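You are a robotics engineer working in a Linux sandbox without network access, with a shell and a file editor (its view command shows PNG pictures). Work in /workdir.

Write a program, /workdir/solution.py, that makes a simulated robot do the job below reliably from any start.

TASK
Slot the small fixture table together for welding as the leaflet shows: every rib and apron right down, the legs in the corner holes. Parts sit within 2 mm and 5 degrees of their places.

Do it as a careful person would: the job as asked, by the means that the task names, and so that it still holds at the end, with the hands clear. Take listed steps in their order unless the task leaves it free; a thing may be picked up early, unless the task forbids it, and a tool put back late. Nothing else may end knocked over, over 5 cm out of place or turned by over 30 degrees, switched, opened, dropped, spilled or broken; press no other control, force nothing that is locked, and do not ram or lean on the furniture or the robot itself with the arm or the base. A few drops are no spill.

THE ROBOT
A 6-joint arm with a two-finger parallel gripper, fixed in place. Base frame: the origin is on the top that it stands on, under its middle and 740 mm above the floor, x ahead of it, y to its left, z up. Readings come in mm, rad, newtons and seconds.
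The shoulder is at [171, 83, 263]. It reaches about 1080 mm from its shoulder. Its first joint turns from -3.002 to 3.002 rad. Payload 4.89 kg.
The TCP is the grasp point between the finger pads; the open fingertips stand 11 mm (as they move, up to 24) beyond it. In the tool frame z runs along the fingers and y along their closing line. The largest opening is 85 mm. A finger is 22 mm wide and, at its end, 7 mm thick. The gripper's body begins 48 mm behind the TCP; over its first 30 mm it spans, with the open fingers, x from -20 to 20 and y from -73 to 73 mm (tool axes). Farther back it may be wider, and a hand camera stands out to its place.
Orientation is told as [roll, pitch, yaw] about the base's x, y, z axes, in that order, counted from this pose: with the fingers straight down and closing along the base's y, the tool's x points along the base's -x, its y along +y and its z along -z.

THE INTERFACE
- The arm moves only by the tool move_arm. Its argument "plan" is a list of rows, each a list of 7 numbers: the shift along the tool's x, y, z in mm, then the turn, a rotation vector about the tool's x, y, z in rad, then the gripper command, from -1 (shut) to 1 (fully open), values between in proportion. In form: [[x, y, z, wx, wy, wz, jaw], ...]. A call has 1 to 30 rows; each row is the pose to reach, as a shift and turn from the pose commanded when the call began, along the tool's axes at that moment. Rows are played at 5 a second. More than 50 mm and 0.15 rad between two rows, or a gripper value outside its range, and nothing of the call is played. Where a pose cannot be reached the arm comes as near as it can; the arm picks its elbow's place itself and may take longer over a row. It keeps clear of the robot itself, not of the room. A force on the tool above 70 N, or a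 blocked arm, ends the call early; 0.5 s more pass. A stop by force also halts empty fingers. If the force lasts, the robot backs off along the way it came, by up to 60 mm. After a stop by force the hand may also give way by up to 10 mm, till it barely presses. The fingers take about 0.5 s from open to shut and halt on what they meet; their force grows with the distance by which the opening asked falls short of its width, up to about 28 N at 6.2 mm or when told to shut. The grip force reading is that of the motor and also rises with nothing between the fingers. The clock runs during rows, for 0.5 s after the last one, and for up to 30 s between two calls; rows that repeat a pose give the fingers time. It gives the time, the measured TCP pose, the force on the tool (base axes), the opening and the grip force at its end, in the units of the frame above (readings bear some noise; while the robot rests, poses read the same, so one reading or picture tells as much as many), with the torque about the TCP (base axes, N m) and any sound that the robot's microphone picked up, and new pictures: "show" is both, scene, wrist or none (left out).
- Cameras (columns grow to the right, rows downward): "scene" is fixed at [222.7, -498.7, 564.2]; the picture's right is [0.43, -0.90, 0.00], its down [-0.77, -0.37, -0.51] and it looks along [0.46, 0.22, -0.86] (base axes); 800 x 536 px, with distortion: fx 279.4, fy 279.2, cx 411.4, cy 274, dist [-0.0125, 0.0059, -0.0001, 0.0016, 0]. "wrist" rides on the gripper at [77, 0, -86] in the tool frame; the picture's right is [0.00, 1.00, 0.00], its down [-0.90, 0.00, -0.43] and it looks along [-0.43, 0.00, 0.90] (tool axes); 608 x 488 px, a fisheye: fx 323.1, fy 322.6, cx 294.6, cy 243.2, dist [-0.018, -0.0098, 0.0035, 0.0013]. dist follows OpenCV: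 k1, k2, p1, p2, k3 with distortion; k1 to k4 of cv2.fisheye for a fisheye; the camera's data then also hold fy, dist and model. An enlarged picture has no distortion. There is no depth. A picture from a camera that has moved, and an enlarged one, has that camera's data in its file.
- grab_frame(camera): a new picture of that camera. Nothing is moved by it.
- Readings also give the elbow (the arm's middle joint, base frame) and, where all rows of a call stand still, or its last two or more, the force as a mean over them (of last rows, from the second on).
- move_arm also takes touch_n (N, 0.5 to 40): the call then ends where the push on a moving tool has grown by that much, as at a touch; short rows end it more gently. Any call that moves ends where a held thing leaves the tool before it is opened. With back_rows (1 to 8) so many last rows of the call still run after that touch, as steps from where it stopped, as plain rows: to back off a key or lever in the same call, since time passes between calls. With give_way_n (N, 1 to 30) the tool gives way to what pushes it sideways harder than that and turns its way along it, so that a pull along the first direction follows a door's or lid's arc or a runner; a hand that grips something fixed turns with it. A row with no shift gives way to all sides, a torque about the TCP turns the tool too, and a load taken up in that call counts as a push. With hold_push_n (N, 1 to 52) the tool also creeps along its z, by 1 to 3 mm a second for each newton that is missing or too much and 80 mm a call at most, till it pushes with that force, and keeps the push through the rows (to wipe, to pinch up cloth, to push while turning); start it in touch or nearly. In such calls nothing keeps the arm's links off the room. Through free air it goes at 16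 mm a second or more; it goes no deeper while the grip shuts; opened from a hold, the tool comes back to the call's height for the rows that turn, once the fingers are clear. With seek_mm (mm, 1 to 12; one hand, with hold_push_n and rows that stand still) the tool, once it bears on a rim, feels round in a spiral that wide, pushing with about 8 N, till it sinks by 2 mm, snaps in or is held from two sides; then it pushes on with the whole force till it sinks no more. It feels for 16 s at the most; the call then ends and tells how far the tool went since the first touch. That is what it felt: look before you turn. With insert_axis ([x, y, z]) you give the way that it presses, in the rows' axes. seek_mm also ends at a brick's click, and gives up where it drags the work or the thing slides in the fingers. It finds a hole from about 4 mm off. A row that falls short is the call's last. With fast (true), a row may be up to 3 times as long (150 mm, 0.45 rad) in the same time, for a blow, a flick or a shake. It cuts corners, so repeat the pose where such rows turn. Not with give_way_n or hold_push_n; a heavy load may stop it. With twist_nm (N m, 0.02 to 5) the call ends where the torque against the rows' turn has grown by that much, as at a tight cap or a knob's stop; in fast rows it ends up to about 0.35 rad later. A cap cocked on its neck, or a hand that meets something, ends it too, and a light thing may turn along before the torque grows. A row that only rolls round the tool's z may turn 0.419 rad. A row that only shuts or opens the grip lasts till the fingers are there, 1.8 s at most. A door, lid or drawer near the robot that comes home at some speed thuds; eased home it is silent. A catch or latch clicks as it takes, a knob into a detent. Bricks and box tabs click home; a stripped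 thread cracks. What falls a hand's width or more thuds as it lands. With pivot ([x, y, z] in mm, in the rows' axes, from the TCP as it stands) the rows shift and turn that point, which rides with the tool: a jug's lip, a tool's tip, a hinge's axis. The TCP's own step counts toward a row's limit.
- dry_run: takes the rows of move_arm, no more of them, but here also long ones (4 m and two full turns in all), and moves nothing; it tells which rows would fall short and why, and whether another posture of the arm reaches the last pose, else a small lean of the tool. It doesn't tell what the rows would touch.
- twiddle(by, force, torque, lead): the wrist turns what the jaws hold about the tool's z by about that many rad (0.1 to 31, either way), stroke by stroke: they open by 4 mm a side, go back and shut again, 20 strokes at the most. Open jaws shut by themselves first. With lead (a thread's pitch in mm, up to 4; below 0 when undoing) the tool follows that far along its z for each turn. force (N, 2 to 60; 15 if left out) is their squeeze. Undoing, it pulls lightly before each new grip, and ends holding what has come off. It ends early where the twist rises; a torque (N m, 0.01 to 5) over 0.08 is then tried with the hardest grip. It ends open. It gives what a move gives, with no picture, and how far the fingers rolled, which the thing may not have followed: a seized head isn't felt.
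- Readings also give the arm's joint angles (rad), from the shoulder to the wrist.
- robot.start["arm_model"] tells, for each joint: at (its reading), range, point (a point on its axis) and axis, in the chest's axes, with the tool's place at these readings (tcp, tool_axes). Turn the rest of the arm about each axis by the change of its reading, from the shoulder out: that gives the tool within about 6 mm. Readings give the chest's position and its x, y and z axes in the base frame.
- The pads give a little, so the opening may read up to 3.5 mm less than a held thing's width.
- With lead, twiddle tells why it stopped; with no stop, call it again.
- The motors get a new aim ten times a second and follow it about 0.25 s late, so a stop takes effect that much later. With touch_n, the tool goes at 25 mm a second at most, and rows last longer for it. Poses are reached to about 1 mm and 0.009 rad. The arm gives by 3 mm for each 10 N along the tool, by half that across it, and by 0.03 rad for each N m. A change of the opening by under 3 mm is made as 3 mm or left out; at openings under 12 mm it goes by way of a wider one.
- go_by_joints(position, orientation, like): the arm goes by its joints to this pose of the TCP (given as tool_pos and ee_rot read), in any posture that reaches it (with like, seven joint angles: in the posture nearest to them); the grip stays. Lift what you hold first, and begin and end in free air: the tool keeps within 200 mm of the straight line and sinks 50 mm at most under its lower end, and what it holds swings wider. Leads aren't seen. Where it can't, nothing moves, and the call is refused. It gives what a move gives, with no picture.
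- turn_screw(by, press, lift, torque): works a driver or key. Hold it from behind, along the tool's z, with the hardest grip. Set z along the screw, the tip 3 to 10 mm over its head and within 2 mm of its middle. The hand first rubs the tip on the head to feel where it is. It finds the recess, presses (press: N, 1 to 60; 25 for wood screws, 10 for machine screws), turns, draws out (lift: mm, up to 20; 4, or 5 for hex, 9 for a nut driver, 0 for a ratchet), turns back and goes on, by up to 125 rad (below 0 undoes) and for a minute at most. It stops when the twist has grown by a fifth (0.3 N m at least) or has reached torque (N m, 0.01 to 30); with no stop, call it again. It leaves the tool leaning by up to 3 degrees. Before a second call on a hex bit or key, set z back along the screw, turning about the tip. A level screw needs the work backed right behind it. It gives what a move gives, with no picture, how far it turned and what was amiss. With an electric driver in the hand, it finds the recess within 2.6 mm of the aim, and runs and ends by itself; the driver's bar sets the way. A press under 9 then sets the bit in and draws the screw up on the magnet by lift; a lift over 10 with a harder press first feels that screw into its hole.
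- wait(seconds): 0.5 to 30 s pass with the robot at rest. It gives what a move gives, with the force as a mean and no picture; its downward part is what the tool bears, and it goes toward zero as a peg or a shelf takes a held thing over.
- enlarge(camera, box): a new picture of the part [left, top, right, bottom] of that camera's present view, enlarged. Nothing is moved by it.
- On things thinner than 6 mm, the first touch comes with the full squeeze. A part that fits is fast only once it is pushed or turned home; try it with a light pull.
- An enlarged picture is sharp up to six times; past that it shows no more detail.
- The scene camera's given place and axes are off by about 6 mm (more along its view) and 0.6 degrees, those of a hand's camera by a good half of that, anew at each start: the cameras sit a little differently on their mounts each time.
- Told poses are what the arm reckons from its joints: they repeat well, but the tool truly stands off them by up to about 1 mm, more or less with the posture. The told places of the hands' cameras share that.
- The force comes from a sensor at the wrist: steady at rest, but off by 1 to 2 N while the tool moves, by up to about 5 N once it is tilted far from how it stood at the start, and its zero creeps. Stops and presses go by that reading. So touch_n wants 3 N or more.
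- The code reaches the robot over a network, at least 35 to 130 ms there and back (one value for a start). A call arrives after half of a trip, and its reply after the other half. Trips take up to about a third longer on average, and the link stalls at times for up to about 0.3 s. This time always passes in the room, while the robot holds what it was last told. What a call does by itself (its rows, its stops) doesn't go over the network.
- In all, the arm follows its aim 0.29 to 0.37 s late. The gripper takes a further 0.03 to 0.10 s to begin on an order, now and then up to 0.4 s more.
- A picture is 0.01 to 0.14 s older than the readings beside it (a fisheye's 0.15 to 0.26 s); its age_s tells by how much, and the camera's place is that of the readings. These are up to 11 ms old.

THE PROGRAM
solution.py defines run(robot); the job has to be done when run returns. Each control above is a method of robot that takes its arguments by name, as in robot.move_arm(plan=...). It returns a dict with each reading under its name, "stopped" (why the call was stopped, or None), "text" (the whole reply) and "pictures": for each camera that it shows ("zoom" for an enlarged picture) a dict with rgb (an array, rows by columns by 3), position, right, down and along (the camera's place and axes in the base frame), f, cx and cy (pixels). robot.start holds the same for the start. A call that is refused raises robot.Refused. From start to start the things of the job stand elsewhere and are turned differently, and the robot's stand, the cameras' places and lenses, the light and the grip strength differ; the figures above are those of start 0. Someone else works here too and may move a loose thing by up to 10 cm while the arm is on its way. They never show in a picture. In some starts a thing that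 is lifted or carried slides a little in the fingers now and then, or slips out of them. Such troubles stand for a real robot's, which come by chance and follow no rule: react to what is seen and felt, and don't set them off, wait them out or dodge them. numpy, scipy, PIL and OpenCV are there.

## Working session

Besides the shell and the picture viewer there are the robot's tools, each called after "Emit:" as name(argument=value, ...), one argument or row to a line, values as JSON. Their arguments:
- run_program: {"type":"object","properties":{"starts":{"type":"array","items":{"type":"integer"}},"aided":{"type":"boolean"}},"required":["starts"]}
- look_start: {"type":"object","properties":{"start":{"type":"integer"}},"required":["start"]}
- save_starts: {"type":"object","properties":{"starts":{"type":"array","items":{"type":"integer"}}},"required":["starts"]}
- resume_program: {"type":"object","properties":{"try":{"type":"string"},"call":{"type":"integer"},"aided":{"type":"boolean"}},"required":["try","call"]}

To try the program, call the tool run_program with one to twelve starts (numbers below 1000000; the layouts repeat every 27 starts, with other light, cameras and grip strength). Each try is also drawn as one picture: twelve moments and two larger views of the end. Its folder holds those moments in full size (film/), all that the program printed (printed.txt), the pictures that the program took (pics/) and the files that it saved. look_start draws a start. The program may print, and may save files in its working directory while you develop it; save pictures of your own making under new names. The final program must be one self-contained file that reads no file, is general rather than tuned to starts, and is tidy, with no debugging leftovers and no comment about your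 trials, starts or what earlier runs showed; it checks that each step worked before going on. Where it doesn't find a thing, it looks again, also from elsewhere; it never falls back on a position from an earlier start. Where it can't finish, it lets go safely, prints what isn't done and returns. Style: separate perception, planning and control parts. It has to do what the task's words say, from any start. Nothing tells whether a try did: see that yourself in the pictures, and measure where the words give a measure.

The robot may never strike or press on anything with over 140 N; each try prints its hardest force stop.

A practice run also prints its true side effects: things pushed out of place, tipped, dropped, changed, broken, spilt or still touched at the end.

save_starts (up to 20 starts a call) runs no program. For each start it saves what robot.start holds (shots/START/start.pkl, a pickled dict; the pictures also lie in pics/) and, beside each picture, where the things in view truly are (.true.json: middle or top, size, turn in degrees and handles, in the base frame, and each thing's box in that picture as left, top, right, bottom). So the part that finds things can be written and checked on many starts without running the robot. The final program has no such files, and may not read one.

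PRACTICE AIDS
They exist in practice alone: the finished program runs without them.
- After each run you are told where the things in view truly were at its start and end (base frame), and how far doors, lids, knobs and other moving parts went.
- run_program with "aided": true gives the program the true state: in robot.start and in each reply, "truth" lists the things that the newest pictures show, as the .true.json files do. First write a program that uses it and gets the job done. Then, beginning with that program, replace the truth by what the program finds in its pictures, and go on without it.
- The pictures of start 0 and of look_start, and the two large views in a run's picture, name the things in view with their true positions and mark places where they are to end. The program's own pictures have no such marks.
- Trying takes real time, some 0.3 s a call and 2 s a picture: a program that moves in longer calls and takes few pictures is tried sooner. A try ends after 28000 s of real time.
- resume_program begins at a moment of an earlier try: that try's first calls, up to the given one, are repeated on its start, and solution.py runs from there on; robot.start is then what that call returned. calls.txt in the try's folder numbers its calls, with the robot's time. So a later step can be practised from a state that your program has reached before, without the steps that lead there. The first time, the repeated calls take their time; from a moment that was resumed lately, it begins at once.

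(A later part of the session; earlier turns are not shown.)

```bash
cd /workdir; cat src/55_bench.py src/60_reach.py
```

```text
# ======================================================================================
# Perception: what is where on the bench
# ======================================================================================

@dataclass(eq=False)
class Solid:
    """A box, or a cylinder about its z, with these half sizes."""
    pose: Pose
    half: tuple
    round: bool = False

    def distance(self, points):
        local = np.abs((points - self.pose.position) @ self.pose.axes)
        if self.round:
            local = np.stack([np.hypot(local[..., 0], local[..., 1]), 0 * local[..., 0], local[..., 2]], -1)
        outside = local - self.half
        return np.linalg.norm(np.maximum(outside, 0), axis=-1) + np.minimum(outside.max(-1), 0)


def block(middle, angle, length, width, height):
    """A box that stands on the bench."""
    return Solid(Pose(np.array([*middle[:2], height / 2]), turn(UP * angle)), (length / 2, width / 2, height / 2))


def leg_solid(leg):
    return Solid(leg.backed(LEG_LENGTH / 2), (LEG_RADIUS, LEG_RADIUS, LEG_LENGTH / 2), True)


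def part_solid(part):
    return Solid(part.pose.backed(BODY_HEIGHT / 2), (part.kind.length / 2, THICKNESS / 2, BODY_HEIGHT / 2))


def rack_solids(parts):
    """The base and the two combs of the rack that these parts stand in."""
    middle = np.mean([part.pose.position for part in parts], 0)
    along, angle = parts[0].pose.axes[:, 0], np.arctan2(*parts[0].pose.axes[1::-1, 0])
    comb, width = parts[0].kind.length / 2 - COMB_INSET, len(parts) * RACK_PITCH - 8
    return [block(middle, angle, 2 * comb + COMB_SIZE[0], width, RACK_BASE),
            *(block(middle + side * comb * along, angle, COMB_SIZE[0], width, COMB_SIZE[1]) for side in (-1, 1))]


class Ground:
    """The bench top as a map, with heights for whatever unknown things cover it.

    Small things count as low; large ones, like the leaning leaflet, rise from their rim inward.
    """
    CELL = 2.0
    HALF = np.array([520.0, 760.0])
    LOW, SLOPE, TALL = 12.0, 1.4, 270.0

    def __init__(self, plate):
        self.frame = Pose(plate.centre * [1, 1, 0], turn(UP * (plate.yaw - np.pi / 2)))
        self.points = level_grid(plate.centre, self.HALF, 1 / self.CELL, 0, plate.yaw - np.pi / 2)
        self.red = np.zeros(self.points.shape[:2], bool)
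        self.off_bench = self.off_unknown = self.into_large = np.full(self.red.shape, -1e3)

    def add(self, views, things):
        """Takes in what these pictures show of the bare bench; `things` are the solids known to be on it."""
        for view in views:
            pixels = view.project(self.points)
            steep = np.linalg.norm(self.points - view.position, axis=-1) < 2.6 * view.position[2]
            self.red |= steep & view.clear(pixels) & (sample(redness(view.rgb), pixels) > 0.1)
        patches = ndimage.label(ndimage.binary_opening(self.red))[0]
        bare = patches == np.argmax(np.bincount(patches[patches > 0], minlength=2))
        cells = np.argwhere(bare)[:, ::-1].astype(np.int32)
        hull = cv2.convexHull(np.concatenate([cells, cells * np.int32([0, 1])]))
        bench = cv2.fillConvexPoly(np.zeros(bare.shape, np.uint8), hull, 1) > 0
        unknown = bench & ~bare
        for solid in things:
            unknown[unknown] = solid.distance(self.points[unknown] + 8 * UP) > 7
        unknown = ndimage.binary_opening(unknown, np.ones((7, 7)))
        large = ndimage.binary_propagation(self._signed(unknown) < -40, mask=unknown)
        self.off_bench, self.off_unknown, self.into_large = self._signed(bench), self._signed(unknown), -self._signed(large)

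    def _signed(self, mask):
        """The distance to a region of the map, below zero within it."""
        if not mask.any():
            return np.full(mask.shape, 1e3)
        return (ndimage.distance_transform_edt(~mask) - ndimage.distance_transform_edt(mask)) * self.CELL

    def _cells(self, points):
        local = ((points - self.frame.position) @ self.frame.axes)[..., :2]
        cells = np.rint((np.clip(local, -self.HALF, self.HALF) + self.HALF) / self.CELL).astype(int)
        return cells[..., 1], cells[..., 0]

    def holds(self, points):
        """Whether loose things can lie at these points."""
        cells = self._cells(points)
        return (self.off_bench[cells] < 25) & (self.into_large[cells] < 40)

    def distance(self, points):
        cells, z = self._cells(points), points[..., 2]

        def over(off, height):
            return np.where(off > 0, np.hypot(off, np.maximum(z - height, 0)), z - height)

        tall = (z - np.minimum(self.SLOPE * self.into_large[cells], self.TALL)) / np.hypot(1, self.SLOPE)
        return np.min([over(self.off_bench[cells], 0), over(self.off_unknown[cells], self.LOW), tall], 0)

    def open_places(self, room):
        """Places with this much bare bench all round, and far from large things."""
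        free = (self.off_bench < -room) & (self.off_unknown > room) & (self.into_large < -3 * room)
        return self.points[::8, ::8][free[::8, ::8]]

    def front_edge(self):
        """Places along the edge that faces away from the robot, and the way outward."""
        rows = np.nonzero((self.off_bench < 0).any(1))[0][::12]
        return self.points[rows, (self.off_bench[rows] < 0).sum(1) - 1], self.frame.axes[:, 0]


def fit_bench_edge(view, place, outward):
    """The point of the bench's edge nearest to `place` and the true way outward; or None."""
    along, steps = np.cross(UP, outward), span(110, 4)
    points = place + np.outer(steps, along)
    pixels, _, height = find_edges(view, redness(view.rgb) * 400, points, -along, 16)
    found = height > 0.5 * np.percentile(height, 70)
    if np.sum(found & (height > 20)) < 12:
        return None
    offsets = (view.on_level(pixels[found], 0) - place) @ outward
    slope, offset = least_squares(lambda x: np.polyval(x, steps[found]) - offsets, [0, np.median(offsets)],
                                  loss="cauchy", f_scale=0.4).x
    return place + offset * outward, unit(outward - slope * along)


class Bench:
    """All that is known to be on the bench."""

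    def __init__(self, plate):
        self.plate = plate
        self.ground = Ground(plate)
        self.fixtures = [block(plate.centre, plate.yaw, *PLATE_SIZE, PLATE_TOP),
                         *(block(plate.at(*place), plate.yaw, *CLAMP_SIZE) for place in CLAMP_PLACES)]
        self.parts, self.legs = [], []  # the loose ones
        self.seated, self.set_legs = {}, {}  # by their place on the plate

    def seat(self, kind, place):
        """The pose of a part that is right down in its place."""
        return Pose(self.plate.at(*place, BODY_HEIGHT), turn(UP * (self.plate.yaw + np.pi / 2 * (not kind.lengthwise))))

    def socket(self, hole):
        """The pose of a leg that stands in this hole."""
        return Pose(self.plate.at(*hole, LEG_LENGTH - SPIGOT_HEIGHT), np.eye(3))

    def all_parts(self):
        return [*self.parts, *self.seated.values()]

    def all_legs(self):
        return [*self.legs, *self.set_legs.values()]

    def missing_parts(self, kind):
        return len(kind.places) - sum(part.kind is kind for part in self.all_parts())

    def missing_legs(self):
        return LEG_COUNT - len(self.all_legs())

    def things(self, but=()):
        """The solids of everything except the ground and these parts or legs."""
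        return [*self.fixtures, *(part_solid(part) for part in self.all_parts() if part not in but),
                *(leg_solid(leg) for leg in self.all_legs() if leg not in but)]

    def solids(self, but=()):
        return [*self.things(but), self.ground]


# ======================================================================================
# Planning: what the arm reaches and what the hand keeps clear of
# ======================================================================================

TRAVEL_MARGIN = 16.0


class Reach:
    """Closed-form kinematics of the arm, in the posture with the elbow up."""

    def __init__(self, start):
        model, chest = start["arm_model"], np.array(start["chest position"], float)
        points, axes = np.array(model["point"]) + chest, np.array(model["axis"])
        in_plane = points - np.outer(points @ axes[1], axes[1])
        self.shoulder = np.array([*points[0, :2], points[1, 2]])
        self.stretch = np.linalg.norm(in_plane[3] - in_plane[1]) + np.linalg.norm(in_plane[4] - in_plane[3])
        self.side_offset = (points[5] - self.shoulder) @ axes[1]
        self.wrist_length = abs((points[6] - points[5]) @ axes[5])
        self.hand_length = (np.array(model["tcp"]) + chest - points[5]) @ axes[6]

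    def wrist(self, position, pointing):
        """The wrist's last joint centre, the axis that leads to it, and the arm's sideways axis."""
        centre = position - self.hand_length * pointing
        x, y, _ = np.moveaxis(centre - self.shoulder, -1, 0)
        bearing = np.arctan2(y, x) - np.arcsin(self.side_offset / np.maximum(np.hypot(x, y), self.side_offset))
        side = np.stack([-np.sin(bearing), np.cos(bearing), 0 * bearing], -1)
        return centre, unit(np.cross(pointing, side)), side

    def bearing(self, place):
        return np.arctan2(*(place - self.shoulder)[1::-1])

    def roll(self, pose):
        """The angle of the last joint."""
        link = self.wrist(pose.position, pose.axes[..., 2])[1]
        return np.arctan2((pose.axes[..., 1] * link).sum(-1), -(pose.axes[..., 0] * link).sum(-1))

    def rolled(self, position, pointing, roll):
        link = self.wrist(position, pointing)[1]
        x = -np.cos(roll)[..., None] * link - np.sin(roll)[..., None] * np.cross(pointing, link)
        return Pose(position, axes_of(x, pointing))

    def allows(self, pose, spare=6.0):
        centre, link, side = self.wrist(pose.position, pose.axes[..., 2])
        stretch = np.linalg.norm(centre - self.wrist_length * link - self.side_offset * side - self.shoulder, axis=-1)
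        sideways = np.abs((pose.axes[..., 2] * side).sum(-1))
        return ((stretch < self.stretch - spare) & (stretch > 160 + spare) & (sideways < 0.93 - spare / 200)
                & (np.abs(self.roll(pose)) < 3.0 - spare / 60))

    def wrist_balls(self, pose):
        """Centres of balls of WRIST_RADIUS that cover the wrist."""
        centre, link, side = self.wrist(pose.position, pose.axes[..., 2])
        second = centre - self.wrist_length * link
        return np.stack([centre, second, second - self.side_offset / 2 * side, second - self.side_offset * side], -2)

    def line(self, start, goal, shares):
        """Poses on the straight way between two poses that keeps the last joint within its range."""
        def blend(a, b):
            return a + np.multiply.outer(shares, b - a)

        return self.rolled(blend(start.position, goal.position), unit(blend(start.axes[:, 2], goal.axes[:, 2])),
                           blend(self.roll(start), self.roll(goal)))


def leg_balls(leg):
    depths = np.linspace(LEG_RADIUS, LEG_LENGTH - LEG_RADIUS, 6)
    return np.column_stack([leg.carry(np.outer(depths, -UP)), np.full(6, LEG_RADIUS + 2)])


def part_balls(kind, pose):
    points = combinations(np.linspace(-0.5, 0.5, 23) * kind.length, [0], [-2, -BODY_HEIGHT / 2, -BODY_HEIGHT - 3])
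    return np.column_stack([pose.carry(points), np.full(len(points), 2.0)])


def clearance(hands, balls, solids, reach=None):
    """The least distance from these balls of the tool frame (and the wrist) to the solids, for each pose."""
    centres, radii = hands.carry(balls[:, :3]), balls[:, 3]
    if reach is not None:
        centres = np.concatenate([centres, reach.wrist_balls(hands)], -2)
        radii = np.concatenate([radii, np.full(4, WRIST_RADIUS)])
    tracks = centres.reshape(-1, len(radii), 3)
    low, high = tracks.min(0), tracks.max(0)
    spread = np.linalg.norm(high - low, axis=-1) / 2 + radii
    least = np.full(centres.shape[:-2], 50.0)
    for solid in solids:
        close = solid.distance((low + high) / 2) - spread < 50
        if close.any():
            least = np.minimum(least, (solid.distance(centres[..., close, :]) - radii[close]).min(-1))
    return least


def raised(reach, pose, height):
    """This pose lifted to at least `height`, and leant outward as far as the arm then needs."""
    position = pose.position + max(height - pose.position[2], 0) * UP
    easy = 0.6 * heading(reach.bearing(position)) - 0.8 * UP
    for share in np.linspace(0, 1, 11):
        lifted = reach.rolled(position, unit((1 - share) * pose.axes[:, 2] + share * easy), reach.roll(pose))
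        if reach.allows(lifted, 2):
            break
    return lifted


def plan_travel(reach, start, goal, balls, solids):
    """The corners of the lowest way from start to goal that passes clear over everything."""
    shares = np.linspace(0, 1, 30)
    best, most = None, -np.inf
    for height in np.arange(min(start.position[2], goal.position[2]), 400, 10.0):
        first, second = raised(reach, start, height), raised(reach, goal, height)
        middle = reach.line(first, second, np.array(0.5))
        for corners in ([first, second], [first, raised(reach, middle, height), second]):
            ways = [reach.line(a, b, shares) for a, b in zip(corners, corners[1:])]
            if all(reach.allows(way, 1).all() for way in ways):
                room = min(clearance(way, balls, solids, reach).min() for way in ways)
                if room > TRAVEL_MARGIN:
                    return [*corners, goal]
                if room > most + 1:
                    best, most = [*corners, goal], room
                break
    return best


def viewpoints(reach, solids, target, distance, yaws, leans):
    """The reachable and clear hand poses, by these leans and then yaws, that have `target` mid-picture."""
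    axes = np.array([hand_axes(yaw, lean) for lean in leans for yaw in yaws])
    hands = Pose(target - axes @ (CAMERA_PLACE + distance * CAMERA_SIGHT), axes)
    return hands[reach.allows(hands) & (clearance(hands, body_balls(FULL_GAP), solids, reach) > TRAVEL_MARGIN + 2)]


def spread_viewpoints(reach, solids, target, distance, count, start):
    """Hand poses that look down on `target` from well-spread sides, in a handy order."""
    hands = viewpoints(reach, solids, target, distance, np.radians(np.arange(0, 360, 15)),
                       (0.1, -0.05, -0.2, -0.35, -0.5, 0.75, 0.9))
    if not len(hands.position):
        return []
    sights, rolls = hands.swing([CAMERA_SIGHT])[:, 0], reach.roll(hands)
    cost = np.abs(tilt_of(-sights) - 0.42) + 0.3 * tilt_of(-hands.axes[..., 2]) + 0.06 * np.abs(rolls - reach.roll(start))
    chosen = []
    for _ in range(count):
        apart = np.linalg.norm(sights[:, None] - sights[chosen], axis=-1).min(1, initial=0.62)
        chosen.append(int(np.argmin(cost - 2 * apart)))
    chosen.sort(key=lambda i: rolls[i], reverse=reach.roll(start) > rolls[chosen].mean())
    return [hands[i] for i in chosen]
```

```bash
cd /workdir; cat src/65_grasp.py src/70_arm.py
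```

```text
# ======================================================================================
# Planning: grasps
# ======================================================================================

PART_GAP = 17.0  # opening that passes between the parts in a rack
LEG_GAP = 38.0
APPROACH = 45.0
OVERHANG = 14.5  # of a flat part over the bench's edge
GRASP_MARGIN = 1.5


@dataclass(eq=False)
class Grip:
    """A way to hold a thing: the hand's pose in the thing's frame, the opening before, and its drawbacks."""
    hand: Pose
    gap: float
    width: float
    cost: float = 0.0
    seats: bool = False  # a part held so can go straight into its place


@dataclass(eq=False)
class Move:
    """A grip, the pose that the thing is to get by it, and whether that is its place on the plate."""
    grip: Grip
    target: Pose
    final: bool


def flipped(pose):
    """The same place for a part, end for end."""
    return pose.nudged([0, 0, 0, 0, 0, np.pi])


def face_grips(kind):
    """Grips on a part's faces, from its top edge or its bottom edge."""
    best_lean = 0.17 if kind.lengthwise else -0.08  # lets the camera gauge the held part
    sides = combinations((0, np.pi), (0, np.pi))
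    for depth, along, lean, gap in combinations((30, 22, 15, 11.5), (0, -6, 6, -25, 25, -50, 50),
                                                (0.17, 0.06, -0.08, -0.25, 0.35), (PART_GAP, 11)):
        axes = hand_axes(0, lean)
        hand = Pose(np.array([along, 0, -depth]) - fingertip(THICKNESS) * axes[:, 2], axes)
        cost = (30 - depth) / 40 + abs(along) / 50 + abs(lean - best_lean) + (PART_GAP - gap) / 20
        for roll, yaw in sides:
            side = Pose(-BODY_HEIGHT * UP * (roll > 0), turn([roll, 0, 0]) @ turn(UP * yaw))
            seats = roll == 0 and abs(along) <= (25 if kind.lengthwise else 6)
            yield Grip(side @ hand, gap, THICKNESS, cost + 2 * (roll > 0), seats)


def pinch_grips(kind):
    """Grips across a flat part's width; the shut fingertips end level with its far face."""
    for along, lean, skew, gap in combinations((0, -12, 12, -25, 25, -40, 40, -55, 55), (0, -0.25, 0.25, -0.5, 0.5),
                                               (0, -0.25, 0.25), (58, 51)):
        on_tab = any(abs(along - tab) < 19 for tab in kind.tabs)
        width = BODY_HEIGHT + TAB_HEIGHT * on_tab
        axes = turn([skew, 0, 0]) @ hand_axes(0, lean)
        sink = THICKNESS / 2 - PAD_WIDTH / 2 * abs(np.sin(lean)) + width / 2 * abs(np.sin(skew))
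        hand = Pose(np.array([along, 0, -sink]) - fingertip(width) * axes[:, 2], axes)
        cost = abs(along) / 50 + abs(lean) + 2 * abs(skew) + (58 - gap) / 25
        for roll, yaw in combinations((-np.pi / 2, np.pi / 2), (0, np.pi)):
            side = Pose(-width / 2 * UP, turn([roll, 0, 0]) @ turn(UP * yaw))
            if gap > width + 7:
                yield Grip(side @ hand, gap, width, cost)


def hand_fits(reach, hand, gap, solids, lift=0.0):
    """Whether the open hand can come along its fingers to this pose, and then rise by `lift`."""
    way = hand.backed(np.array([0, 0.25, 0.6, 1]) * APPROACH)
    return (reach.allows(way).all() and reach.allows(hand.shifted(lift * UP), 2)
            and clearance(way, body_balls(gap), solids, reach).min() > GRASP_MARGIN)


def overhanging(place, outward):
    """The poses of a flat part over the bench's edge: top edge outward first, each with either face up."""
    for z, beyond in ((outward, OVERHANG), (-outward, OVERHANG - BODY_HEIGHT)):
        for x in (np.cross(UP, outward), np.cross(outward, UP)):
            yield Pose(place + beyond * outward + THICKNESS / 2 * UP, axes_of(x, z))


def plan_part_move(reach, part, seat, edge, solids):
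    """The best way to bring a part to its seat or else to the bench's `edge`, to be taken anew there; or None."""
    def cost(grip):
        hand = part.pose @ grip.hand
        return grip.cost + 2 * (not grip.seats) + 0.4 * tilt_of(-hand.axes[:, 2]) + 0.04 * abs(reach.roll(hand) + 0.5)

    grips = [*face_grips(part.kind), *([] if part.racked else pinch_grips(part.kind))]
    for grip in sorted((grip for grip in grips if (part.pose @ grip.hand).axes[2, 2] < 0.1), key=cost):
        if not hand_fits(reach, part.pose @ grip.hand, grip.gap, [*solids, part_solid(part)], 60):
            continue
        seats = sorted((seat, flipped(seat)), key=lambda pose: abs(reach.roll(pose @ grip.hand) + 0.5))
        for target in seats if grip.seats else ():
            if hand_fits(reach, target @ grip.hand, PART_GAP, solids, 70):
                return Move(grip, target, True)
        for target in overhanging(*edge) if edge else ():
            if hand_fits(reach, (target @ grip.hand).shifted(2 * UP * (grip.width > THICKNESS)), grip.gap, solids, 60):
                return Move(grip, target, False)
    return None


def between_pads(held):
    """The pose in the hand that the flat pads leave a part in."""
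    x = unit(held.axes[:, 0] * [1, 0, 1])
    return Pose(held.position * [1, 0, 1], axes_of(x, np.cross(x, [0, np.sign(held.axes[1, 1]), 0])))


def leg_in_the_way(legs, part, move):
    """A loose leg that the hand or the part would come too near in this move, or None."""
    balls = np.concatenate([body_balls(move.grip.gap), part_balls(part.kind, move.grip.hand.inverse())])
    ways = [(pose @ move.grip.hand).shifted(np.outer(np.arange(0, 100, 15), UP)) for pose in (part.pose, move.target)]
    for leg in legs:
        if min(clearance(way, balls, [leg_solid(leg)]).min() for way in ways) < 7:
            return leg
    return None


def plan_press(reach, pose, point, solids):
    """The hand's pose with its shut fingertips on this point of a part's top edge, or None."""
    along = np.arctan2(*pose.axes[1::-1, 0])
    hands = [Pose(point + fingertip(0) * UP, hand_axes(along + yaw)) for yaw in np.array([1, -1, 0.5, -0.5, 1.5, -1.5]) * np.pi / 2]
    return next((hand for hand in hands if hand_fits(reach, hand.shifted(4 * UP), 0.0, solids)), None)


def choose_edge(reach, bench):
    """A free place on the bench's front edge where a level hand can take a part, and the way outward; or None."""
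    places, outward = bench.ground.front_edge()
    patch = combinations(np.arange(-70, 1, 10), np.arange(-130, 131, 10), [4]) @ bench.ground.frame.axes.T
    grip = next(grip for grip in face_grips(LONG_RIB) if grip.hand.position[2] > 12)
    for place in sorted(places, key=lambda place: np.linalg.norm(place - bench.plate.centre)):
        free = (min(solid.distance(place + patch).min() for solid in bench.things()) > 15
                and bench.ground.distance(place + patch).min() > 3.9
                and bench.ground.holds(place + patch + 15 * outward).all())
        hands = [pose.shifted(4 * outward) @ grip.hand for pose in overhanging(place, outward)][:2]
        if free and any(hand_fits(reach, hand, PART_GAP, bench.solids(), 150) for hand in hands):
            return place, outward
    return None


def leg_grips(level):
    """Grips on a leg, for a move in which it is tilted by at most the angle `level`."""
    depths = np.arange(3.0, LEG_LENGTH - SPIGOT_HEIGHT)
    tip = fingertip(2 * LEG_RADIUS)
    for slant in np.radians(np.arange(-135, 136, 15)):
        axes = hand_axes(0, slant)
        for depth, overlap in combinations((10, 16, 24, 32, 40, 48), (-3, 0, 3, 8, 13)):
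            hand = Pose(-depth * UP - (tip - overlap) * axes[:, 2], axes)
            x, _, z = hand.inverse().carry(np.outer(depths, -UP)).T
            touching = depths[(np.abs(x) < PAD_WIDTH / 2) & (z < tip) & (z > tip - 36)]
            if len(touching) >= 8:
                weakness = (12 + np.sin(level) * abs(touching.mean() - 39)) / len(touching)
                if weakness < 2.6:
                    yield Grip(hand, LEG_GAP, 2 * LEG_RADIUS, weakness)


def best_spin(reach, leg, hand, gap, solids):
    """The leg's pose, spun about its axis, that best suits this hand on it, and its cost; or None."""
    spins = np.outer(np.radians(np.arange(0, 360, 7.5)), UP)
    legs = leg @ Pose(np.zeros_like(spins), turn(spins))
    hands = legs @ hand
    usable = (hands.axes[:, 2, 2] < -0.45) & reach.allows(hands) & reach.allows(hands.backed(APPROACH))
    usable &= reach.allows(hands.shifted(60 * UP), 2)
    if usable.any():
        usable[usable] = clearance(hands[usable], body_balls(2 * LEG_RADIUS)[::2], solids) > 1
    if not usable.any():
        return None
    legs, hands = legs[usable], hands[usable]
    room = np.min([clearance(hands.backed(back), body_balls(gap), solids, reach)
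                   for back in (0, APPROACH / 2, APPROACH)], 0)
    cost = (tilt_of(-hands.axes[..., 2]) + 2 * np.abs(hands.axes[:, 2, 1]) + 0.06 * np.abs(reach.roll(hands))
            + 2 / np.clip(room, 3, 30) + 0.3 * ~reach.allows(hands.shifted(100 * UP), 25))
    cost[room < 2.5] = np.inf
    return (legs[np.argmin(cost)], cost.min()) if np.isfinite(cost.min()) else None


def plan_leg_move(reach, leg, target, solids, skew=0.0):
    """The best grip to take a leg and set it down at `target`, and both poses as spun for it; or None.

    With `skew`, the fingers shut askew on a lying leg and so turn it about its middle first.
    """
    middle = leg.backed(LEG_LENGTH / 2)
    turned = Pose(middle.position, turn(UP * skew) @ middle.axes).backed(-LEG_LENGTH / 2)
    gap = LEG_GAP + 28 * abs(skew)
    tilts = tilt_of(np.array([leg.axes[:, 2], target.axes[:, 2]]))

    def least_cost(grip):
        return grip.cost + np.abs(tilt_of(-grip.hand.axes[:, 2]) - tilts).sum()

    best, lowest = None, np.inf
    for grip in sorted(leg_grips(min(tilts.max(), np.pi / 2)), key=least_cost):
        if least_cost(grip) + 0.3 >= lowest:
            break
        if clearance(turned @ grip.hand, body_balls(gap), [leg_solid(leg)]) < 2:
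            continue
        pick = best_spin(reach, turned, grip.hand, gap, solids)
        place = pick and best_spin(reach, target, grip.hand, LEG_GAP - 5, solids)
        if place and grip.cost + pick[1] + place[1] < lowest:
            best, lowest = (Grip(grip.hand, gap, grip.width), pick[0], place[0]), grip.cost + pick[1] + place[1]
    return best


def parking_places(reach, bench, leg):
    """Free places for a leg, well away from the plate and the racks, the handiest first."""
    places = bench.ground.open_places(62)
    room = np.min([solid.distance(places + 20 * UP) for solid in bench.things(but=[leg])], 0)
    cost = (np.abs(np.linalg.norm((places - reach.shoulder)[:, :2], axis=1) - 560) - 2 * np.minimum(room, 130)
            + 0.3 * np.linalg.norm(places - leg.position, axis=1))
    return places[best_apart(places, (cost.max(initial=0) + 1 - cost) * (room > 65), 100, 4)]


def plan_parking(reach, bench, leg):
    """A move that puts a leg aside, upright if it can or else lying ready to be raised; or None."""
    solids = bench.solids(but=[leg])
    places = parking_places(reach, bench, leg)
    for place in places[:2]:
        if plan := plan_leg_move(reach, leg, Pose(place + LEG_LENGTH * UP, np.eye(3)), solids):
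            return plan
    for skew in (0, -0.3, 0.3, -0.6, 0.6) if tilt_of(leg.axes[:, 2]) > 1.2 else (0,):
        for place, angle in itertools.product(places[:2], (0, 0.8, -0.8, 1.6, -1.6)):
            axis = heading(reach.bearing(place) + angle)
            target = Pose(place + LEG_RADIUS * UP + LEG_LENGTH / 2 * axis, axes_about(axis))
            if plan := plan_leg_move(reach, leg, target, solids, skew):
                return plan
    return None


# ======================================================================================
# Control: the arm and the hand camera
# ======================================================================================

class Setback(Exception):
    """A step did not work out; the job looks afresh and tries again."""


class Arm:
    def __init__(self, robot):
        self.robot = robot
        self.reach = Reach(robot.start)
        self.mount = np.zeros(6)
        self.held_width = None
        self._read(robot.start)
        self.aim = self.pose
        self.opening = min(self.gap, FULL_GAP)

    def _read(self, reply):
        self.pose = Pose(np.array(reply["tool_pos"], float),
                         Rotation.from_euler("xyz", reply["ee_rot"]).as_matrix() @ HAND_DOWN)
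        self.gap = float(reply["finger_gap"])

    def _is_at(self, pose, distance, angle):
        return (np.abs(self.pose.position - pose.position).max() < distance
                and np.abs(rotvec(self.pose.axes @ pose.axes.T)).max() < angle)

    def _play(self, poses, **options):
        """Plays the poses as rows; tells whether all of them ran."""
        jaw = float(np.clip(2 * self.opening / FULL_GAP - 1, -1, 1))
        for first in range(0, len(poses), 30):
            batch = poses[first:first + 30]
            steps = [self.aim.inverse() @ pose for pose in batch]
            try:
                reply = self.robot.move_arm(plan=[[*map(float, step.position), *map(float, rotvec(step.axes)), jaw]
                                                  for step in steps], **options)
            except self.robot.Refused as refusal:
                raise Setback(f"a move was refused: {refusal}") from refusal
            self._read(reply)
            ran = not reply["stopped"] and "out of reach" not in reply["text"]
            self.aim = batch[-1] if ran and self._is_at(batch[-1], 6, 0.05) else self.pose
            if self.held_width and abs(self.gap - self.held_width) > 2.5:
                self.held_width = self.gap if self.gap > 1.5 else None
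                raise Setback("the held thing slipped in or out of the fingers")
            if not ran:
                return False
        return True

    def _rows(self, start, goal, step):
        """Rows from start to goal, at most `step` apart, that begin and end gently."""
        for count in itertools.count(1):
            shares = np.arange(count + 1) / count
            line = self.reach.line(start, goal, shares - 0.09 * np.sin(2 * np.pi * shares))
            turns = rotvec(np.swapaxes(line.axes[:-1], 1, 2) @ line.axes[1:])
            if (np.linalg.norm(np.diff(line.position, axis=0), axis=1).max() <= step
                    and np.linalg.norm(turns, axis=1).max() <= 0.14):
                return [line[i] for i in range(1, count + 1)]

    def move(self, *goals, step=45.0):
        """Goes through these poses in free air and comes to rest at the last."""
        rows = [row for start, goal in zip((self.aim, *goals), goals) for row in self._rows(start, goal, step)]
        if not self._play(rows + rows[-1:]):
            raise Setback("the arm did not get where it was sent")

    def settle(self, goal, step=15.0):
        """Goes to a pose as exactly as the arm's smallest steps allow."""
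        self.move(goal, step=step)
        if not self._is_at(goal, 0.8, 0.007):
            shift, twist = goal.position - self.pose.position, rotvec(goal.axes @ self.pose.axes.T)
            self.move(Pose(goal.position + shift * (np.abs(shift) > 0.7),
                           turn(twist * (np.abs(twist) > 0.006)) @ goal.axes))
            self.aim = goal

    def feel(self, goal, force, step=5.0):
        """Goes slowly towards a pose; tells whether it touched something on the way."""
        return not self._play(self._rows(self.aim, goal, step), touch_n=force)

    def seek_down(self, force, width):
        """Pushes straight down with this force and feels round for the way in."""
        self._play([self.aim] * 4, hold_push_n=force, seek_mm=width, insert_axis=list(map(float, -self.aim.axes[2])))
        self.aim = self.pose

    def open(self, gap):
        self.held_width = None
        self.opening = gap
        self._play([self.aim] * 3)

    def grip(self, widths):
        """Shuts the fingers on a thing of one of these widths."""
        gap, self.opening = self.opening, 0.0
        self._play([self.aim] * 4)
        if self.gap < 1.5 or not any(-3.6 < self.gap - width < 2.5 for width in widths):
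            self.open(gap)
            raise Setback("the fingers did not close on the thing")
        self.held_width = self.gap

    def travel(self, goal, solids, gap=None, load=None):
        """Goes to a pose over all these solids, with the `load` balls in hand or else to arrive with this gap."""
        if gap is not None and gap < self.opening:
            self.opening = gap
        balls = [body_balls(round(self.gap)), body_balls(self.opening) if load is None else load]
        way = plan_travel(self.reach, self.aim, goal, np.concatenate(balls), solids)
        if way is None:
            raise Setback("there is no way for the arm to go")
        self.move(*way, step=45.0 if load is None else 30.0)
        if gap is not None and gap > self.opening:
            self.open(gap)

    def look(self, box=None):
        """A new picture of the hand camera, enlarged if a box is given."""
        reply = self.robot.enlarge(camera="wrist", box=list(box)) if box else self.robot.grab_frame(camera="wrist")
        view = View(reply["pictures"]["zoom" if box else "wrist"], self.mount)
        balls = hand_balls(self.gap)
        view.hide(self.pose.carry(balls[:, :3]), balls[:, 3] + 1.5)
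        return view
```

```bash
cd /workdir; cat src/75_scout.py src/80_job.py
```

```text
# ======================================================================================
# Control: looking about
# ======================================================================================

WIDE_BOX = (125, 60, 465, 400)
SIDE_BOX = (140, 90, 450, 370)
CLOSE_BOX = (185, 130, 405, 350)
AHEAD_BOX = (175, 0, 415, 320)
HELD_BOX = (145, 90, 445, 390)
LOOKOUT_HEIGHT = 370.0
# Places to survey the bench from, as (u, v) of the plate.
SURVEY = ((-400, -70), (-250, -150), (-80, -50), (110, -130), (300, -40))
WIDER_SURVEY = ((480, -130), (200, 80), (-20, -200), (-230, 80), (-420, -190), (-520, 40))


class Scout:
    """Moves the hand camera about and keeps the record of the bench up to date."""

    def __init__(self, arm):
        self.arm, self.reach = arm, arm.reach
        self.bench = None
        self.last_seen = None  # where to begin the search for a lost thing

    def look_from(self, hand, box=None):
        self.arm.travel(hand, self.bench.solids(), FULL_GAP)
        return self.arm.look(box)

    def look_at(self, target, distance, yaws, leans, box=None):
        """A picture from the first of these hand poses that can be taken up, or None."""
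        hands = viewpoints(self.reach, self.bench.solids(), target, distance, yaws, leans)
        return self.look_from(hands[0], box) if len(hands.position) else None

    def look_round(self, target, distance, count, box):
        hands = spread_viewpoints(self.reach, self.bench.solids(), target, distance, count, self.arm.aim)
        return [self.look_from(hand, box) for hand in hands]

    def overview(self, target):
        """A list of one wide picture from high above, or of none."""
        yaws = self.reach.bearing(target) - np.array([2.6, 1.6, 0])
        for distance in (380, 340, 300):
            if view := self.look_at(target, distance, yaws, (0.44, 0.55, 0.3)):
                return [view]
        return []

    def survey(self, places):
        return [view for place in places for view in self.overview(self.bench.plate.at(*place))]

    def find_plate(self):
        """Looks out from places round the robot, first where the scene camera points, till the plate shows."""
        scene = View(self.arm.robot.start["pictures"]["scene"])
        ahead = self.reach.bearing((scene.position + scene.on_level(scene.centre, 0)) / 2)
        self.arm.move(raised(self.reach, self.arm.aim, LOOKOUT_HEIGHT))
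        self.arm.open(FULL_GAP)
        for bearing in ahead + np.array([0, 0.4, -0.4, 0.8, -0.8, 1.2, -1.2]):
            place = self.reach.shoulder * [1, 1, 0] + 590 * heading(bearing) + LOOKOUT_HEIGHT * UP
            self.arm.move(Pose(place, hand_axes(bearing + 0.9, 0.3)))
            if plate := find_plate(self.arm.look()):
                faces_robot = (self.reach.shoulder - plate.centre) @ heading(plate.yaw + np.pi / 2) > 0
                return Plate(plate.centre, plate.yaw + np.pi * (not faces_robot))
        raise Setback("the top plate is nowhere to be seen")

    def calibrate(self):
        """Fits the camera's mount and the plate's exact place to close pictures from four sides."""
        plate, views = self.bench.plate, []
        for distance in (260, 230):
            for quarter, (u, v) in enumerate(((50, 0), (-40, -30), (30, 30), (-50, -30))):
                yaws = plate.yaw - quarter * np.pi / 2 + np.array([0, -0.3, 0.3, -0.6, 0.6])
                views.append(self.look_at(plate.at(u, v), distance, yaws, (0.21, 0.35), WIDE_BOX))
            views = [view for view in views if view]
            if len(views) >= 3:
                mount, fitted, share = calibrate(views, plate)
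                if share > 0.5:
                    return mount, fitted
        raise Setback("the hand camera could not be calibrated on the plate")

    def get_bearings(self):
        """Finds the plate, the racks and the legs."""
        self.bench = Bench(self.find_plate())
        views = self.survey(SURVEY)
        self.bench.ground.add(views, self.bench.things())
        self.arm.mount, plate = self.calibrate()
        for view in views:
            view.set_mount(self.arm.mount)
        self.bench = Bench(plate)
        rows = [[Part(kinds[0], pose) for pose in find_rack(views, plate, kinds)] for kinds in RACKS]
        self.bench.fixtures += [solid for row in rows for solid in rack_solids(row)]
        self.bench.ground.add(views, self.bench.things())
        for kinds, row in zip(RACKS, rows):
            self.read_rack(kinds, [part.pose for part in row])
        self.add_legs(views)
        self.last_seen = plate.centre

    def read_rack(self, kinds, poses):
        """Tells the ribs from the aprons in a rack by the holes that show from the side."""
        rib, apron = kinds
        middle = np.mean([pose.position for pose in poses], 0) - 15 * UP
        across = np.arctan2(*poses[0].axes[1::-1, 1])
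        sides = sorted((across, across + np.pi), key=lambda yaw: abs(wrap(yaw - self.reach.bearing(middle) + 0.5)))
        parts = []
        for yaw in sides:
            if view := self.look_at(middle, 300, yaw + np.array([0, 0.3, -0.3]), (-0.15, -0.05), SIDE_BOX):
                fits = [fit_racked_part([view], rib, pose) for pose in poses]
                found = [Part(apron if hole_support(view, apron, pose) > 0.17 else rib, pose, True)
                         for pose, share in fits if share > 0.35]
                if len(found) > len(parts) and all(sum(p.kind is kind for p in found) <= len(kind.places) for kind in kinds):
                    parts = found
            if len(parts) == len(poses):
                break
        self.bench.parts += parts

    def is_new_leg(self, caps):
        apart = [np.linalg.norm(caps - leg.position, axis=-1) > 20 for leg in self.bench.all_legs()]
        return np.all([self.bench.ground.holds(caps), *apart], 0)

    def inspect_leg(self, guess):
        """The leg that is at or near this pose, as close pictures show it; or None."""
        views = self.look_round(guess.backed(30).position, 240, 2, CLOSE_BOX)
        if len(views) < 2:
            return None
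        leg = surest_leg(views, guess, lambda caps: (np.linalg.norm(caps - guess.position, axis=-1) < 50)
                         & self.is_new_leg(caps))
        self.bench.ground.add(views, [*self.bench.things(), *([leg_solid(leg)] if leg else [])])
        return leg

    def add_legs(self, views):
        """Has a close look at what these pictures show as legs, till all legs are known."""
        for guess, support in find_legs(views, self.is_new_leg) if len(views) > 1 else ():
            if self.bench.missing_legs() and support > 0.3 and self.is_new_leg(guess.position):
                if leg := self.inspect_leg(guess):
                    self.bench.legs.append(leg)

    def reinspect_leg(self, leg):
        """Replaces a loose leg's record by a fresh one, which it returns; None if the leg is gone."""
        self.bench.legs.remove(leg)
        self.last_seen = leg.position
        if fresh := self.inspect_leg(leg):
            self.bench.legs.append(fresh)
        return fresh

    def glance_at_legs(self):
        """Makes sure that the loose legs are still where they were."""
        if self.bench.legs:
            caps, axes = (np.array(group) for group in zip(*((leg.position, leg.axes[:, 2]) for leg in self.bench.legs)))
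            views = self.overview((caps.min(0) + caps.max(0)) * [0.5, 0.5, 0])
            for leg, support in zip(list(self.bench.legs), leg_support(views, caps, axes, 1.5)):
                if support < 0.3:
                    self.reinspect_leg(leg)

    def search_places(self):
        """Places to search: where the thing was last seen, then round that, then all over the bench."""
        start = self.last_seen * [1, 1, 0]
        near = [start + 130 * heading(angle) for angle in np.arange(4) * np.pi / 2]
        far = [self.bench.plate.at(u, v, -PLATE_TOP) for u in np.arange(-450, 451, 180) for v in (60, -120)]
        far.sort(key=lambda place: np.linalg.norm(place - start))
        return [place + 20 * UP for place in (start, *near, *far) if place is start or self.bench.ground.holds(place)]

    def search_legs(self):
        for places in (None, SURVEY, WIDER_SURVEY):
            if self.bench.missing_legs():
                self.add_legs(self.survey(places) if places else self.look_round(self.search_places()[0], 300, 3, WIDE_BOX))

    def search_part(self, kind):
        """Looks for a part of this kind that is not accounted for; tells whether it turned up."""
        known = [self.bench.fixtures[0], *map(part_solid, self.bench.all_parts())]
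        for place in self.search_places():
            views = self.look_round(place, 300, 3, WIDE_BOX)
            pose, share = find_stray_part(views, kind, known) if len(views) > 1 else (None, 0)
            if share > 0.45 and np.linalg.norm((middle := pose.backed(BODY_HEIGHT / 2).position) - place) > 45:
                views = self.look_round(middle, 300, 3, WIDE_BOX) or views
                pose, share = max(find_stray_part(views, kind, known), fit_part(views, kind, pose, (2, 2, 2, 0.06, 0.02, 0.02)),
                                  key=lambda fit: fit[1])
            if share > 0.6:
                self.bench.parts.append(Part(kind, pose))
                self.bench.ground.add(views, self.bench.things())
                return True
        return False

    def find_edge(self):
        """A free place on the bench's front edge, measured closely, and the way outward; or None."""
        if edge := choose_edge(self.reach, self.bench):
            place, outward = edge
            yaws = np.arctan2(outward[1], outward[0]) + np.array([0, 0.4, -0.4])
            view = self.look_at(place, 260, yaws, (0.25, 0.1), SIDE_BOX)
            return view and fit_bench_edge(view, place, outward)
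        return None

    def gauge(self, part):
        """The pose of a part that was put in its seat, as a picture from the side shows it; or None."""
        across = np.arctan2(*part.pose.axes[1::-1, 1])
        sides = sorted((across, across + np.pi), key=lambda yaw: abs(wrap(yaw - self.reach.bearing(part.pose.position) + 0.5)))
        for yaw in sides:
            if view := self.look_at(part.pose.position, 260, yaw + np.array([0, 0.3, -0.3]), (-0.2, -0.1), SIDE_BOX):
                shift = plate_as_seen(view, self.bench.plate).centre - self.bench.plate.centre
                pose, share = fit_seated_part(view, part.kind, part.pose.shifted(shift))
                if share > 0.5:
                    return pose
        return None


# ======================================================================================
# Control: the job
# ======================================================================================

MOST_TRIES = 10  # for one place on the plate, steps on the way included
SLIDE_ROOM = 20.0  # what a held thing may have slid down before it is looked at
SEATED_WITHIN = 2.0


class Job:
    def __init__(self, robot):
        self.arm = Arm(robot)
        self.reach = self.arm.reach
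        self.scout = Scout(self.arm)
        self.shaken = False  # something may have struck the work since it was last checked

    @property
    def bench(self):
        return self.scout.bench

    def open_steps(self):
        """What is still to be put in, in the leaflet's order: (kind, place), with no kind for a leg."""
        steps = [(kind, place) for kind in LEAFLET_ORDER for place in kind.places] + [(None, hole) for hole in CORNER_HOLES]
        done = {**self.bench.seated, **self.bench.set_legs} if self.bench else {}
        return [step for step in steps if step[1] not in done]

    def carry_out(self):
        if not any(self.attempt(self.scout.get_bearings) for _ in range(2)):
            return
        tries = collections.Counter()
        while steps := self.open_steps():
            tries[steps[0]] += 1
            if tries[steps[0]] > MOST_TRIES:
                return
            self.attempt(self.advance)

    def attempt(self, action):
        try:
            action()
            return True
        except Setback as setback:
            print(f"Setback: {setback}.")
            self.shaken = True
            self.let_go()
            return False

    def let_go(self):
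        """Sets down what the hand holds, if anything, and draws the hand back."""
        arm = self.arm
        self.scout.last_seen = arm.pose.position
        with contextlib.suppress(Setback):
            if arm.held_width:
                arm.feel(arm.aim.shifted(-arm.aim.position[2] * UP), 5)
        with contextlib.suppress(Setback):
            if arm.opening == 0:
                arm.open(min(arm.gap + 12, FULL_GAP))
            arm.feel(raised(self.reach, arm.aim.backed(APPROACH), 0), 15)

    def advance(self):
        """Brings the record up to date and takes the next open step a stage further."""
        self.scout.glance_at_legs()
        self.scout.search_legs()
        if self.shaken:
            self.check_work()
        kind, place = self.open_steps()[0]
        if kind:
            self.advance_part(kind, place)
        else:
            self.advance_leg(place)
        still_open = self.open_steps()
        if not still_open or kind and not still_open[0][0]:
            self.check_work()

    def check_work(self):
        """Goes over all that has been put in."""
        for place in list(self.bench.seated):
            self.press_home(place)
        for hole in list(self.bench.set_legs):
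            self.check_leg(hole)
        self.shaken = False

    # ---- ribs and aprons ----

    def advance_part(self, kind, place):
        bench = self.bench
        if bench.missing_parts(kind) > 0:
            self.scout.search_part(kind)
        parts = sorted((part for part in bench.parts if part.kind is kind), key=lambda part: part.racked)
        if not parts:
            raise Setback(f"no {kind.name} was found")
        part, seat = parts[0], bench.seat(kind, place)
        solids = bench.solids(but=[part, *bench.legs])
        move = plan_part_move(self.reach, part, seat, None, solids)
        if not move and not part.racked:
            move = plan_part_move(self.reach, part, seat, self.scout.find_edge(), solids)
        if not move:
            bench.parts.remove(part)
            raise Setback(f"the {kind.name} cannot be grasped where it is")
        if leg := leg_in_the_way(bench.legs, part, move):
            self.park(leg)
            return
        held = self.take_part(part, move.grip)
        if move.final:
            self.slot_in(kind, place, held, move.target)
            self.press_home(place)
        else:
            self.lay_down(kind, held, move)

    def take_part(self, part, grip):
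        """Grasps and lifts a part; returns its pose in the hand."""
        arm, pose = self.arm, part.pose
        arm.travel((pose @ grip.hand).backed(80 if part.racked else APPROACH), self.bench.solids(), grip.gap)
        self.bench.parts.remove(part)
        if part.racked:
            pose, share = fit_racked_part([arm.look(AHEAD_BOX)], part.kind, pose)
            if share < 0.55:
                raise Setback(f"the {part.kind.name} has left its rack")
        hand = pose @ grip.hand
        if grip.width == THICKNESS:
            self.reach_for(hand)
            arm.grip([THICKNESS])
            held = between_pads(arm.pose.inverse() @ pose)
        else:
            retreat = fingertip(grip.width) - fingertip(grip.gap)
            self.reach_for(hand.backed(4))
            if arm.feel(hand.backed(-retreat - 1.5), 3.5, step=1.5):
                arm.move(arm.aim.backed(retreat))
            arm.grip([BODY_HEIGHT, BODY_HEIGHT + TAB_HEIGHT])
            held = grip.hand.inverse().backed((grip.width - arm.gap) / 2)
        arm.move(arm.aim.shifted(25 * UP), step=12)
        return held

    def reach_for(self, hand):
        """Brings the open fingers along their length to this pose, stopping at a touch."""
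        self.arm.settle(hand.backed(np.linalg.norm(hand.position - self.arm.aim.position)))
        if self.arm.feel(hand, 5) and np.linalg.norm(self.arm.pose.position - hand.position) > 3:
            raise Setback("a finger met something on the way to a grasp")

    def slot_in(self, kind, place, held, target):
        """Lowers the held part into its place and lets go of it."""
        arm, bench = self.arm, self.bench
        hanging = 4 + (TAB_HEIGHT if kind.lengthwise else BODY_HEIGHT)
        standing = 3.0 if kind.lengthwise else NOTCH_DEPTH - 1
        for _ in range(3):
            arm.travel((target @ held.inverse()).shifted((hanging + SLIDE_ROOM) * UP), bench.solids(),
                       load=part_balls(kind, held))
            view = arm.look(AHEAD_BOX)
            pose, share = fit_held_part(view, kind, arm.pose @ held)
            if share < 0.6:
                raise Setback(f"the {kind.name} is not in the hand as it was grasped")
            held = arm.pose.inverse() @ pose
            hand = target.shifted(plate_as_seen(view, bench.plate).centre - bench.plate.centre) @ held.inverse()
            arm.settle(hand.shifted(hanging * UP))
            if self.lower(hand, 7, 2) < standing:
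                break
        self.release(PART_GAP)
        bench.seated[place] = Part(kind, target)

    def lower(self, hand, force, seek):
        """Lowers the hand to this pose, feeling for the way in; returns how far above it the hand stays."""
        def height():
            return self.arm.pose.position[2] - hand.position[2]

        self.arm.feel(hand.shifted(-5 * UP), force, step=3)
        for _ in range(3):
            before = height()
            if before < 1.5:
                break
            self.arm.seek_down(force + 4, seek)
            if height() > before - 2:
                break
        return height()

    def release(self, gap):
        self.arm.open(gap)
        self.arm.move(self.arm.aim.backed(APPROACH), step=15)

    def lay_down(self, kind, held, move):
        """Lays the held part flat over the bench's edge, to be taken anew."""
        hand = move.target @ held.inverse()
        self.arm.travel(hand.shifted(30 * UP), self.bench.solids(), load=part_balls(kind, held))
        self.arm.feel(hand.shifted(-3 * UP), 4, step=2.5)
        self.release(move.grip.gap)
        self.scout.last_seen = move.target.position

    def press_home(self, place):
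        """Checks that a part is right down, and presses on it where it stands proud."""
        arm, part = self.arm, self.bench.seated[place]
        ends = np.outer((-0.37, 0.37), [part.kind.length, 0, 0])
        for force in (15, 25, 35, None):
            pose = self.scout.gauge(part)
            if pose is None:
                break
            rises = (pose.carry(ends / 0.74) - part.pose.carry(ends / 0.74))[:, 2]
            if rises.max() < SEATED_WITHIN:
                return
            hand = force and plan_press(self.reach, pose, pose.carry(ends)[np.argmax(rises)], self.bench.solids(but=[part]))
            if not hand:
                self.bench.parts.append(Part(part.kind, pose))
                break
            arm.travel(hand.shifted(35 * UP), self.bench.solids(), 0.0)
            arm.feel(hand.shifted(-(rises.max() + force / 3) * UP), force, step=2.5)
            arm.move(hand.shifted(35 * UP), step=15)
        del self.bench.seated[place]
        raise Setback(f"a {part.kind.name} is not down in its place")

    # ---- legs ----

    def advance_leg(self, hole):
        """Puts a leg in this hole, or brings one to where it can be taken for that."""
        bench = self.bench
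        for known in sorted(bench.legs, key=lambda leg: (bench.fixtures[0].distance(leg.backed(40).position * [1, 1, 0]) > 20,
                                                        leg.axes[2, 2] < 0.9)):
            leg = self.scout.reinspect_leg(known)
            if not leg:
                raise Setback("a leg is no longer where it was")
            if plan := plan_leg_move(self.reach, leg, bench.socket(hole), bench.solids(but=[leg])):
                self.move_leg(leg, *plan, seek=4)
                bench.set_legs[hole] = bench.socket(hole)
                self.check_leg(hole)
                return
        if not bench.legs:
            raise Setback("no leg was found")
        self.park(*bench.legs)

    def park(self, *legs):
        """Moves one of these legs to a free place."""
        for known in legs:
            leg = self.scout.reinspect_leg(known)
            if plan := leg and plan_parking(self.reach, self.bench, leg):
                self.move_leg(leg, *plan)
                self.bench.legs.append(plan[2])
                self.scout.reinspect_leg(plan[2])
                return
        raise Setback("a leg cannot be grasped where it is")

    def move_leg(self, leg, grip, start, target, seek=None):
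        arm, bench = self.arm, self.bench
        hand = start @ grip.hand
        arm.travel(hand.backed(APPROACH), bench.solids(), grip.gap)
        bench.legs.remove(leg)
        self.reach_for(hand)
        arm.grip([grip.width])
        held = grip.hand.inverse()
        arm.move(arm.aim.shifted(25 * UP), step=12)
        hanging = (BODY_HEIGHT + TAB_HEIGHT) * bool(seek) + SLIDE_ROOM
        arm.travel((target @ grip.hand).shifted(hanging * UP), bench.solids(), load=leg_balls(held))
        held = fit_held_leg(arm.look(HELD_BOX), arm.pose, held)
        hand = target @ held.inverse()
        arm.settle(hand.shifted(hanging * UP))
        if not seek:
            arm.feel(hand.shifted(-5 * UP), 4, step=2.5)
        elif self.lower(hand, 6, seek) > 3.5:
            arm.seek_down(10, 2 * seek)
        self.release(LEG_GAP - 5)

    def check_leg(self, hole):
        socket = self.bench.set_legs.pop(hole)
        leg = self.scout.inspect_leg(socket)
        if leg and stands_in(leg, socket):
            self.bench.set_legs[hole] = socket
            return
        self.bench.legs += [leg] if leg else []
        raise Setback("a leg is not down in its hole")

    def finish(self):
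        with contextlib.suppress(Setback):
            if self.arm.held_width:
                self.let_go()
            self.arm.move(raised(self.reach, self.arm.aim, 250))
        missing = [f"{kind.name if kind else 'leg'} at {place}" for kind, place in self.open_steps()]
        print("Not done: " + ", ".join(missing) + "." if missing else "The table is slotted together.")


def run(robot):
    job = Job(robot)
    job.carry_out()
    job.finish()
```

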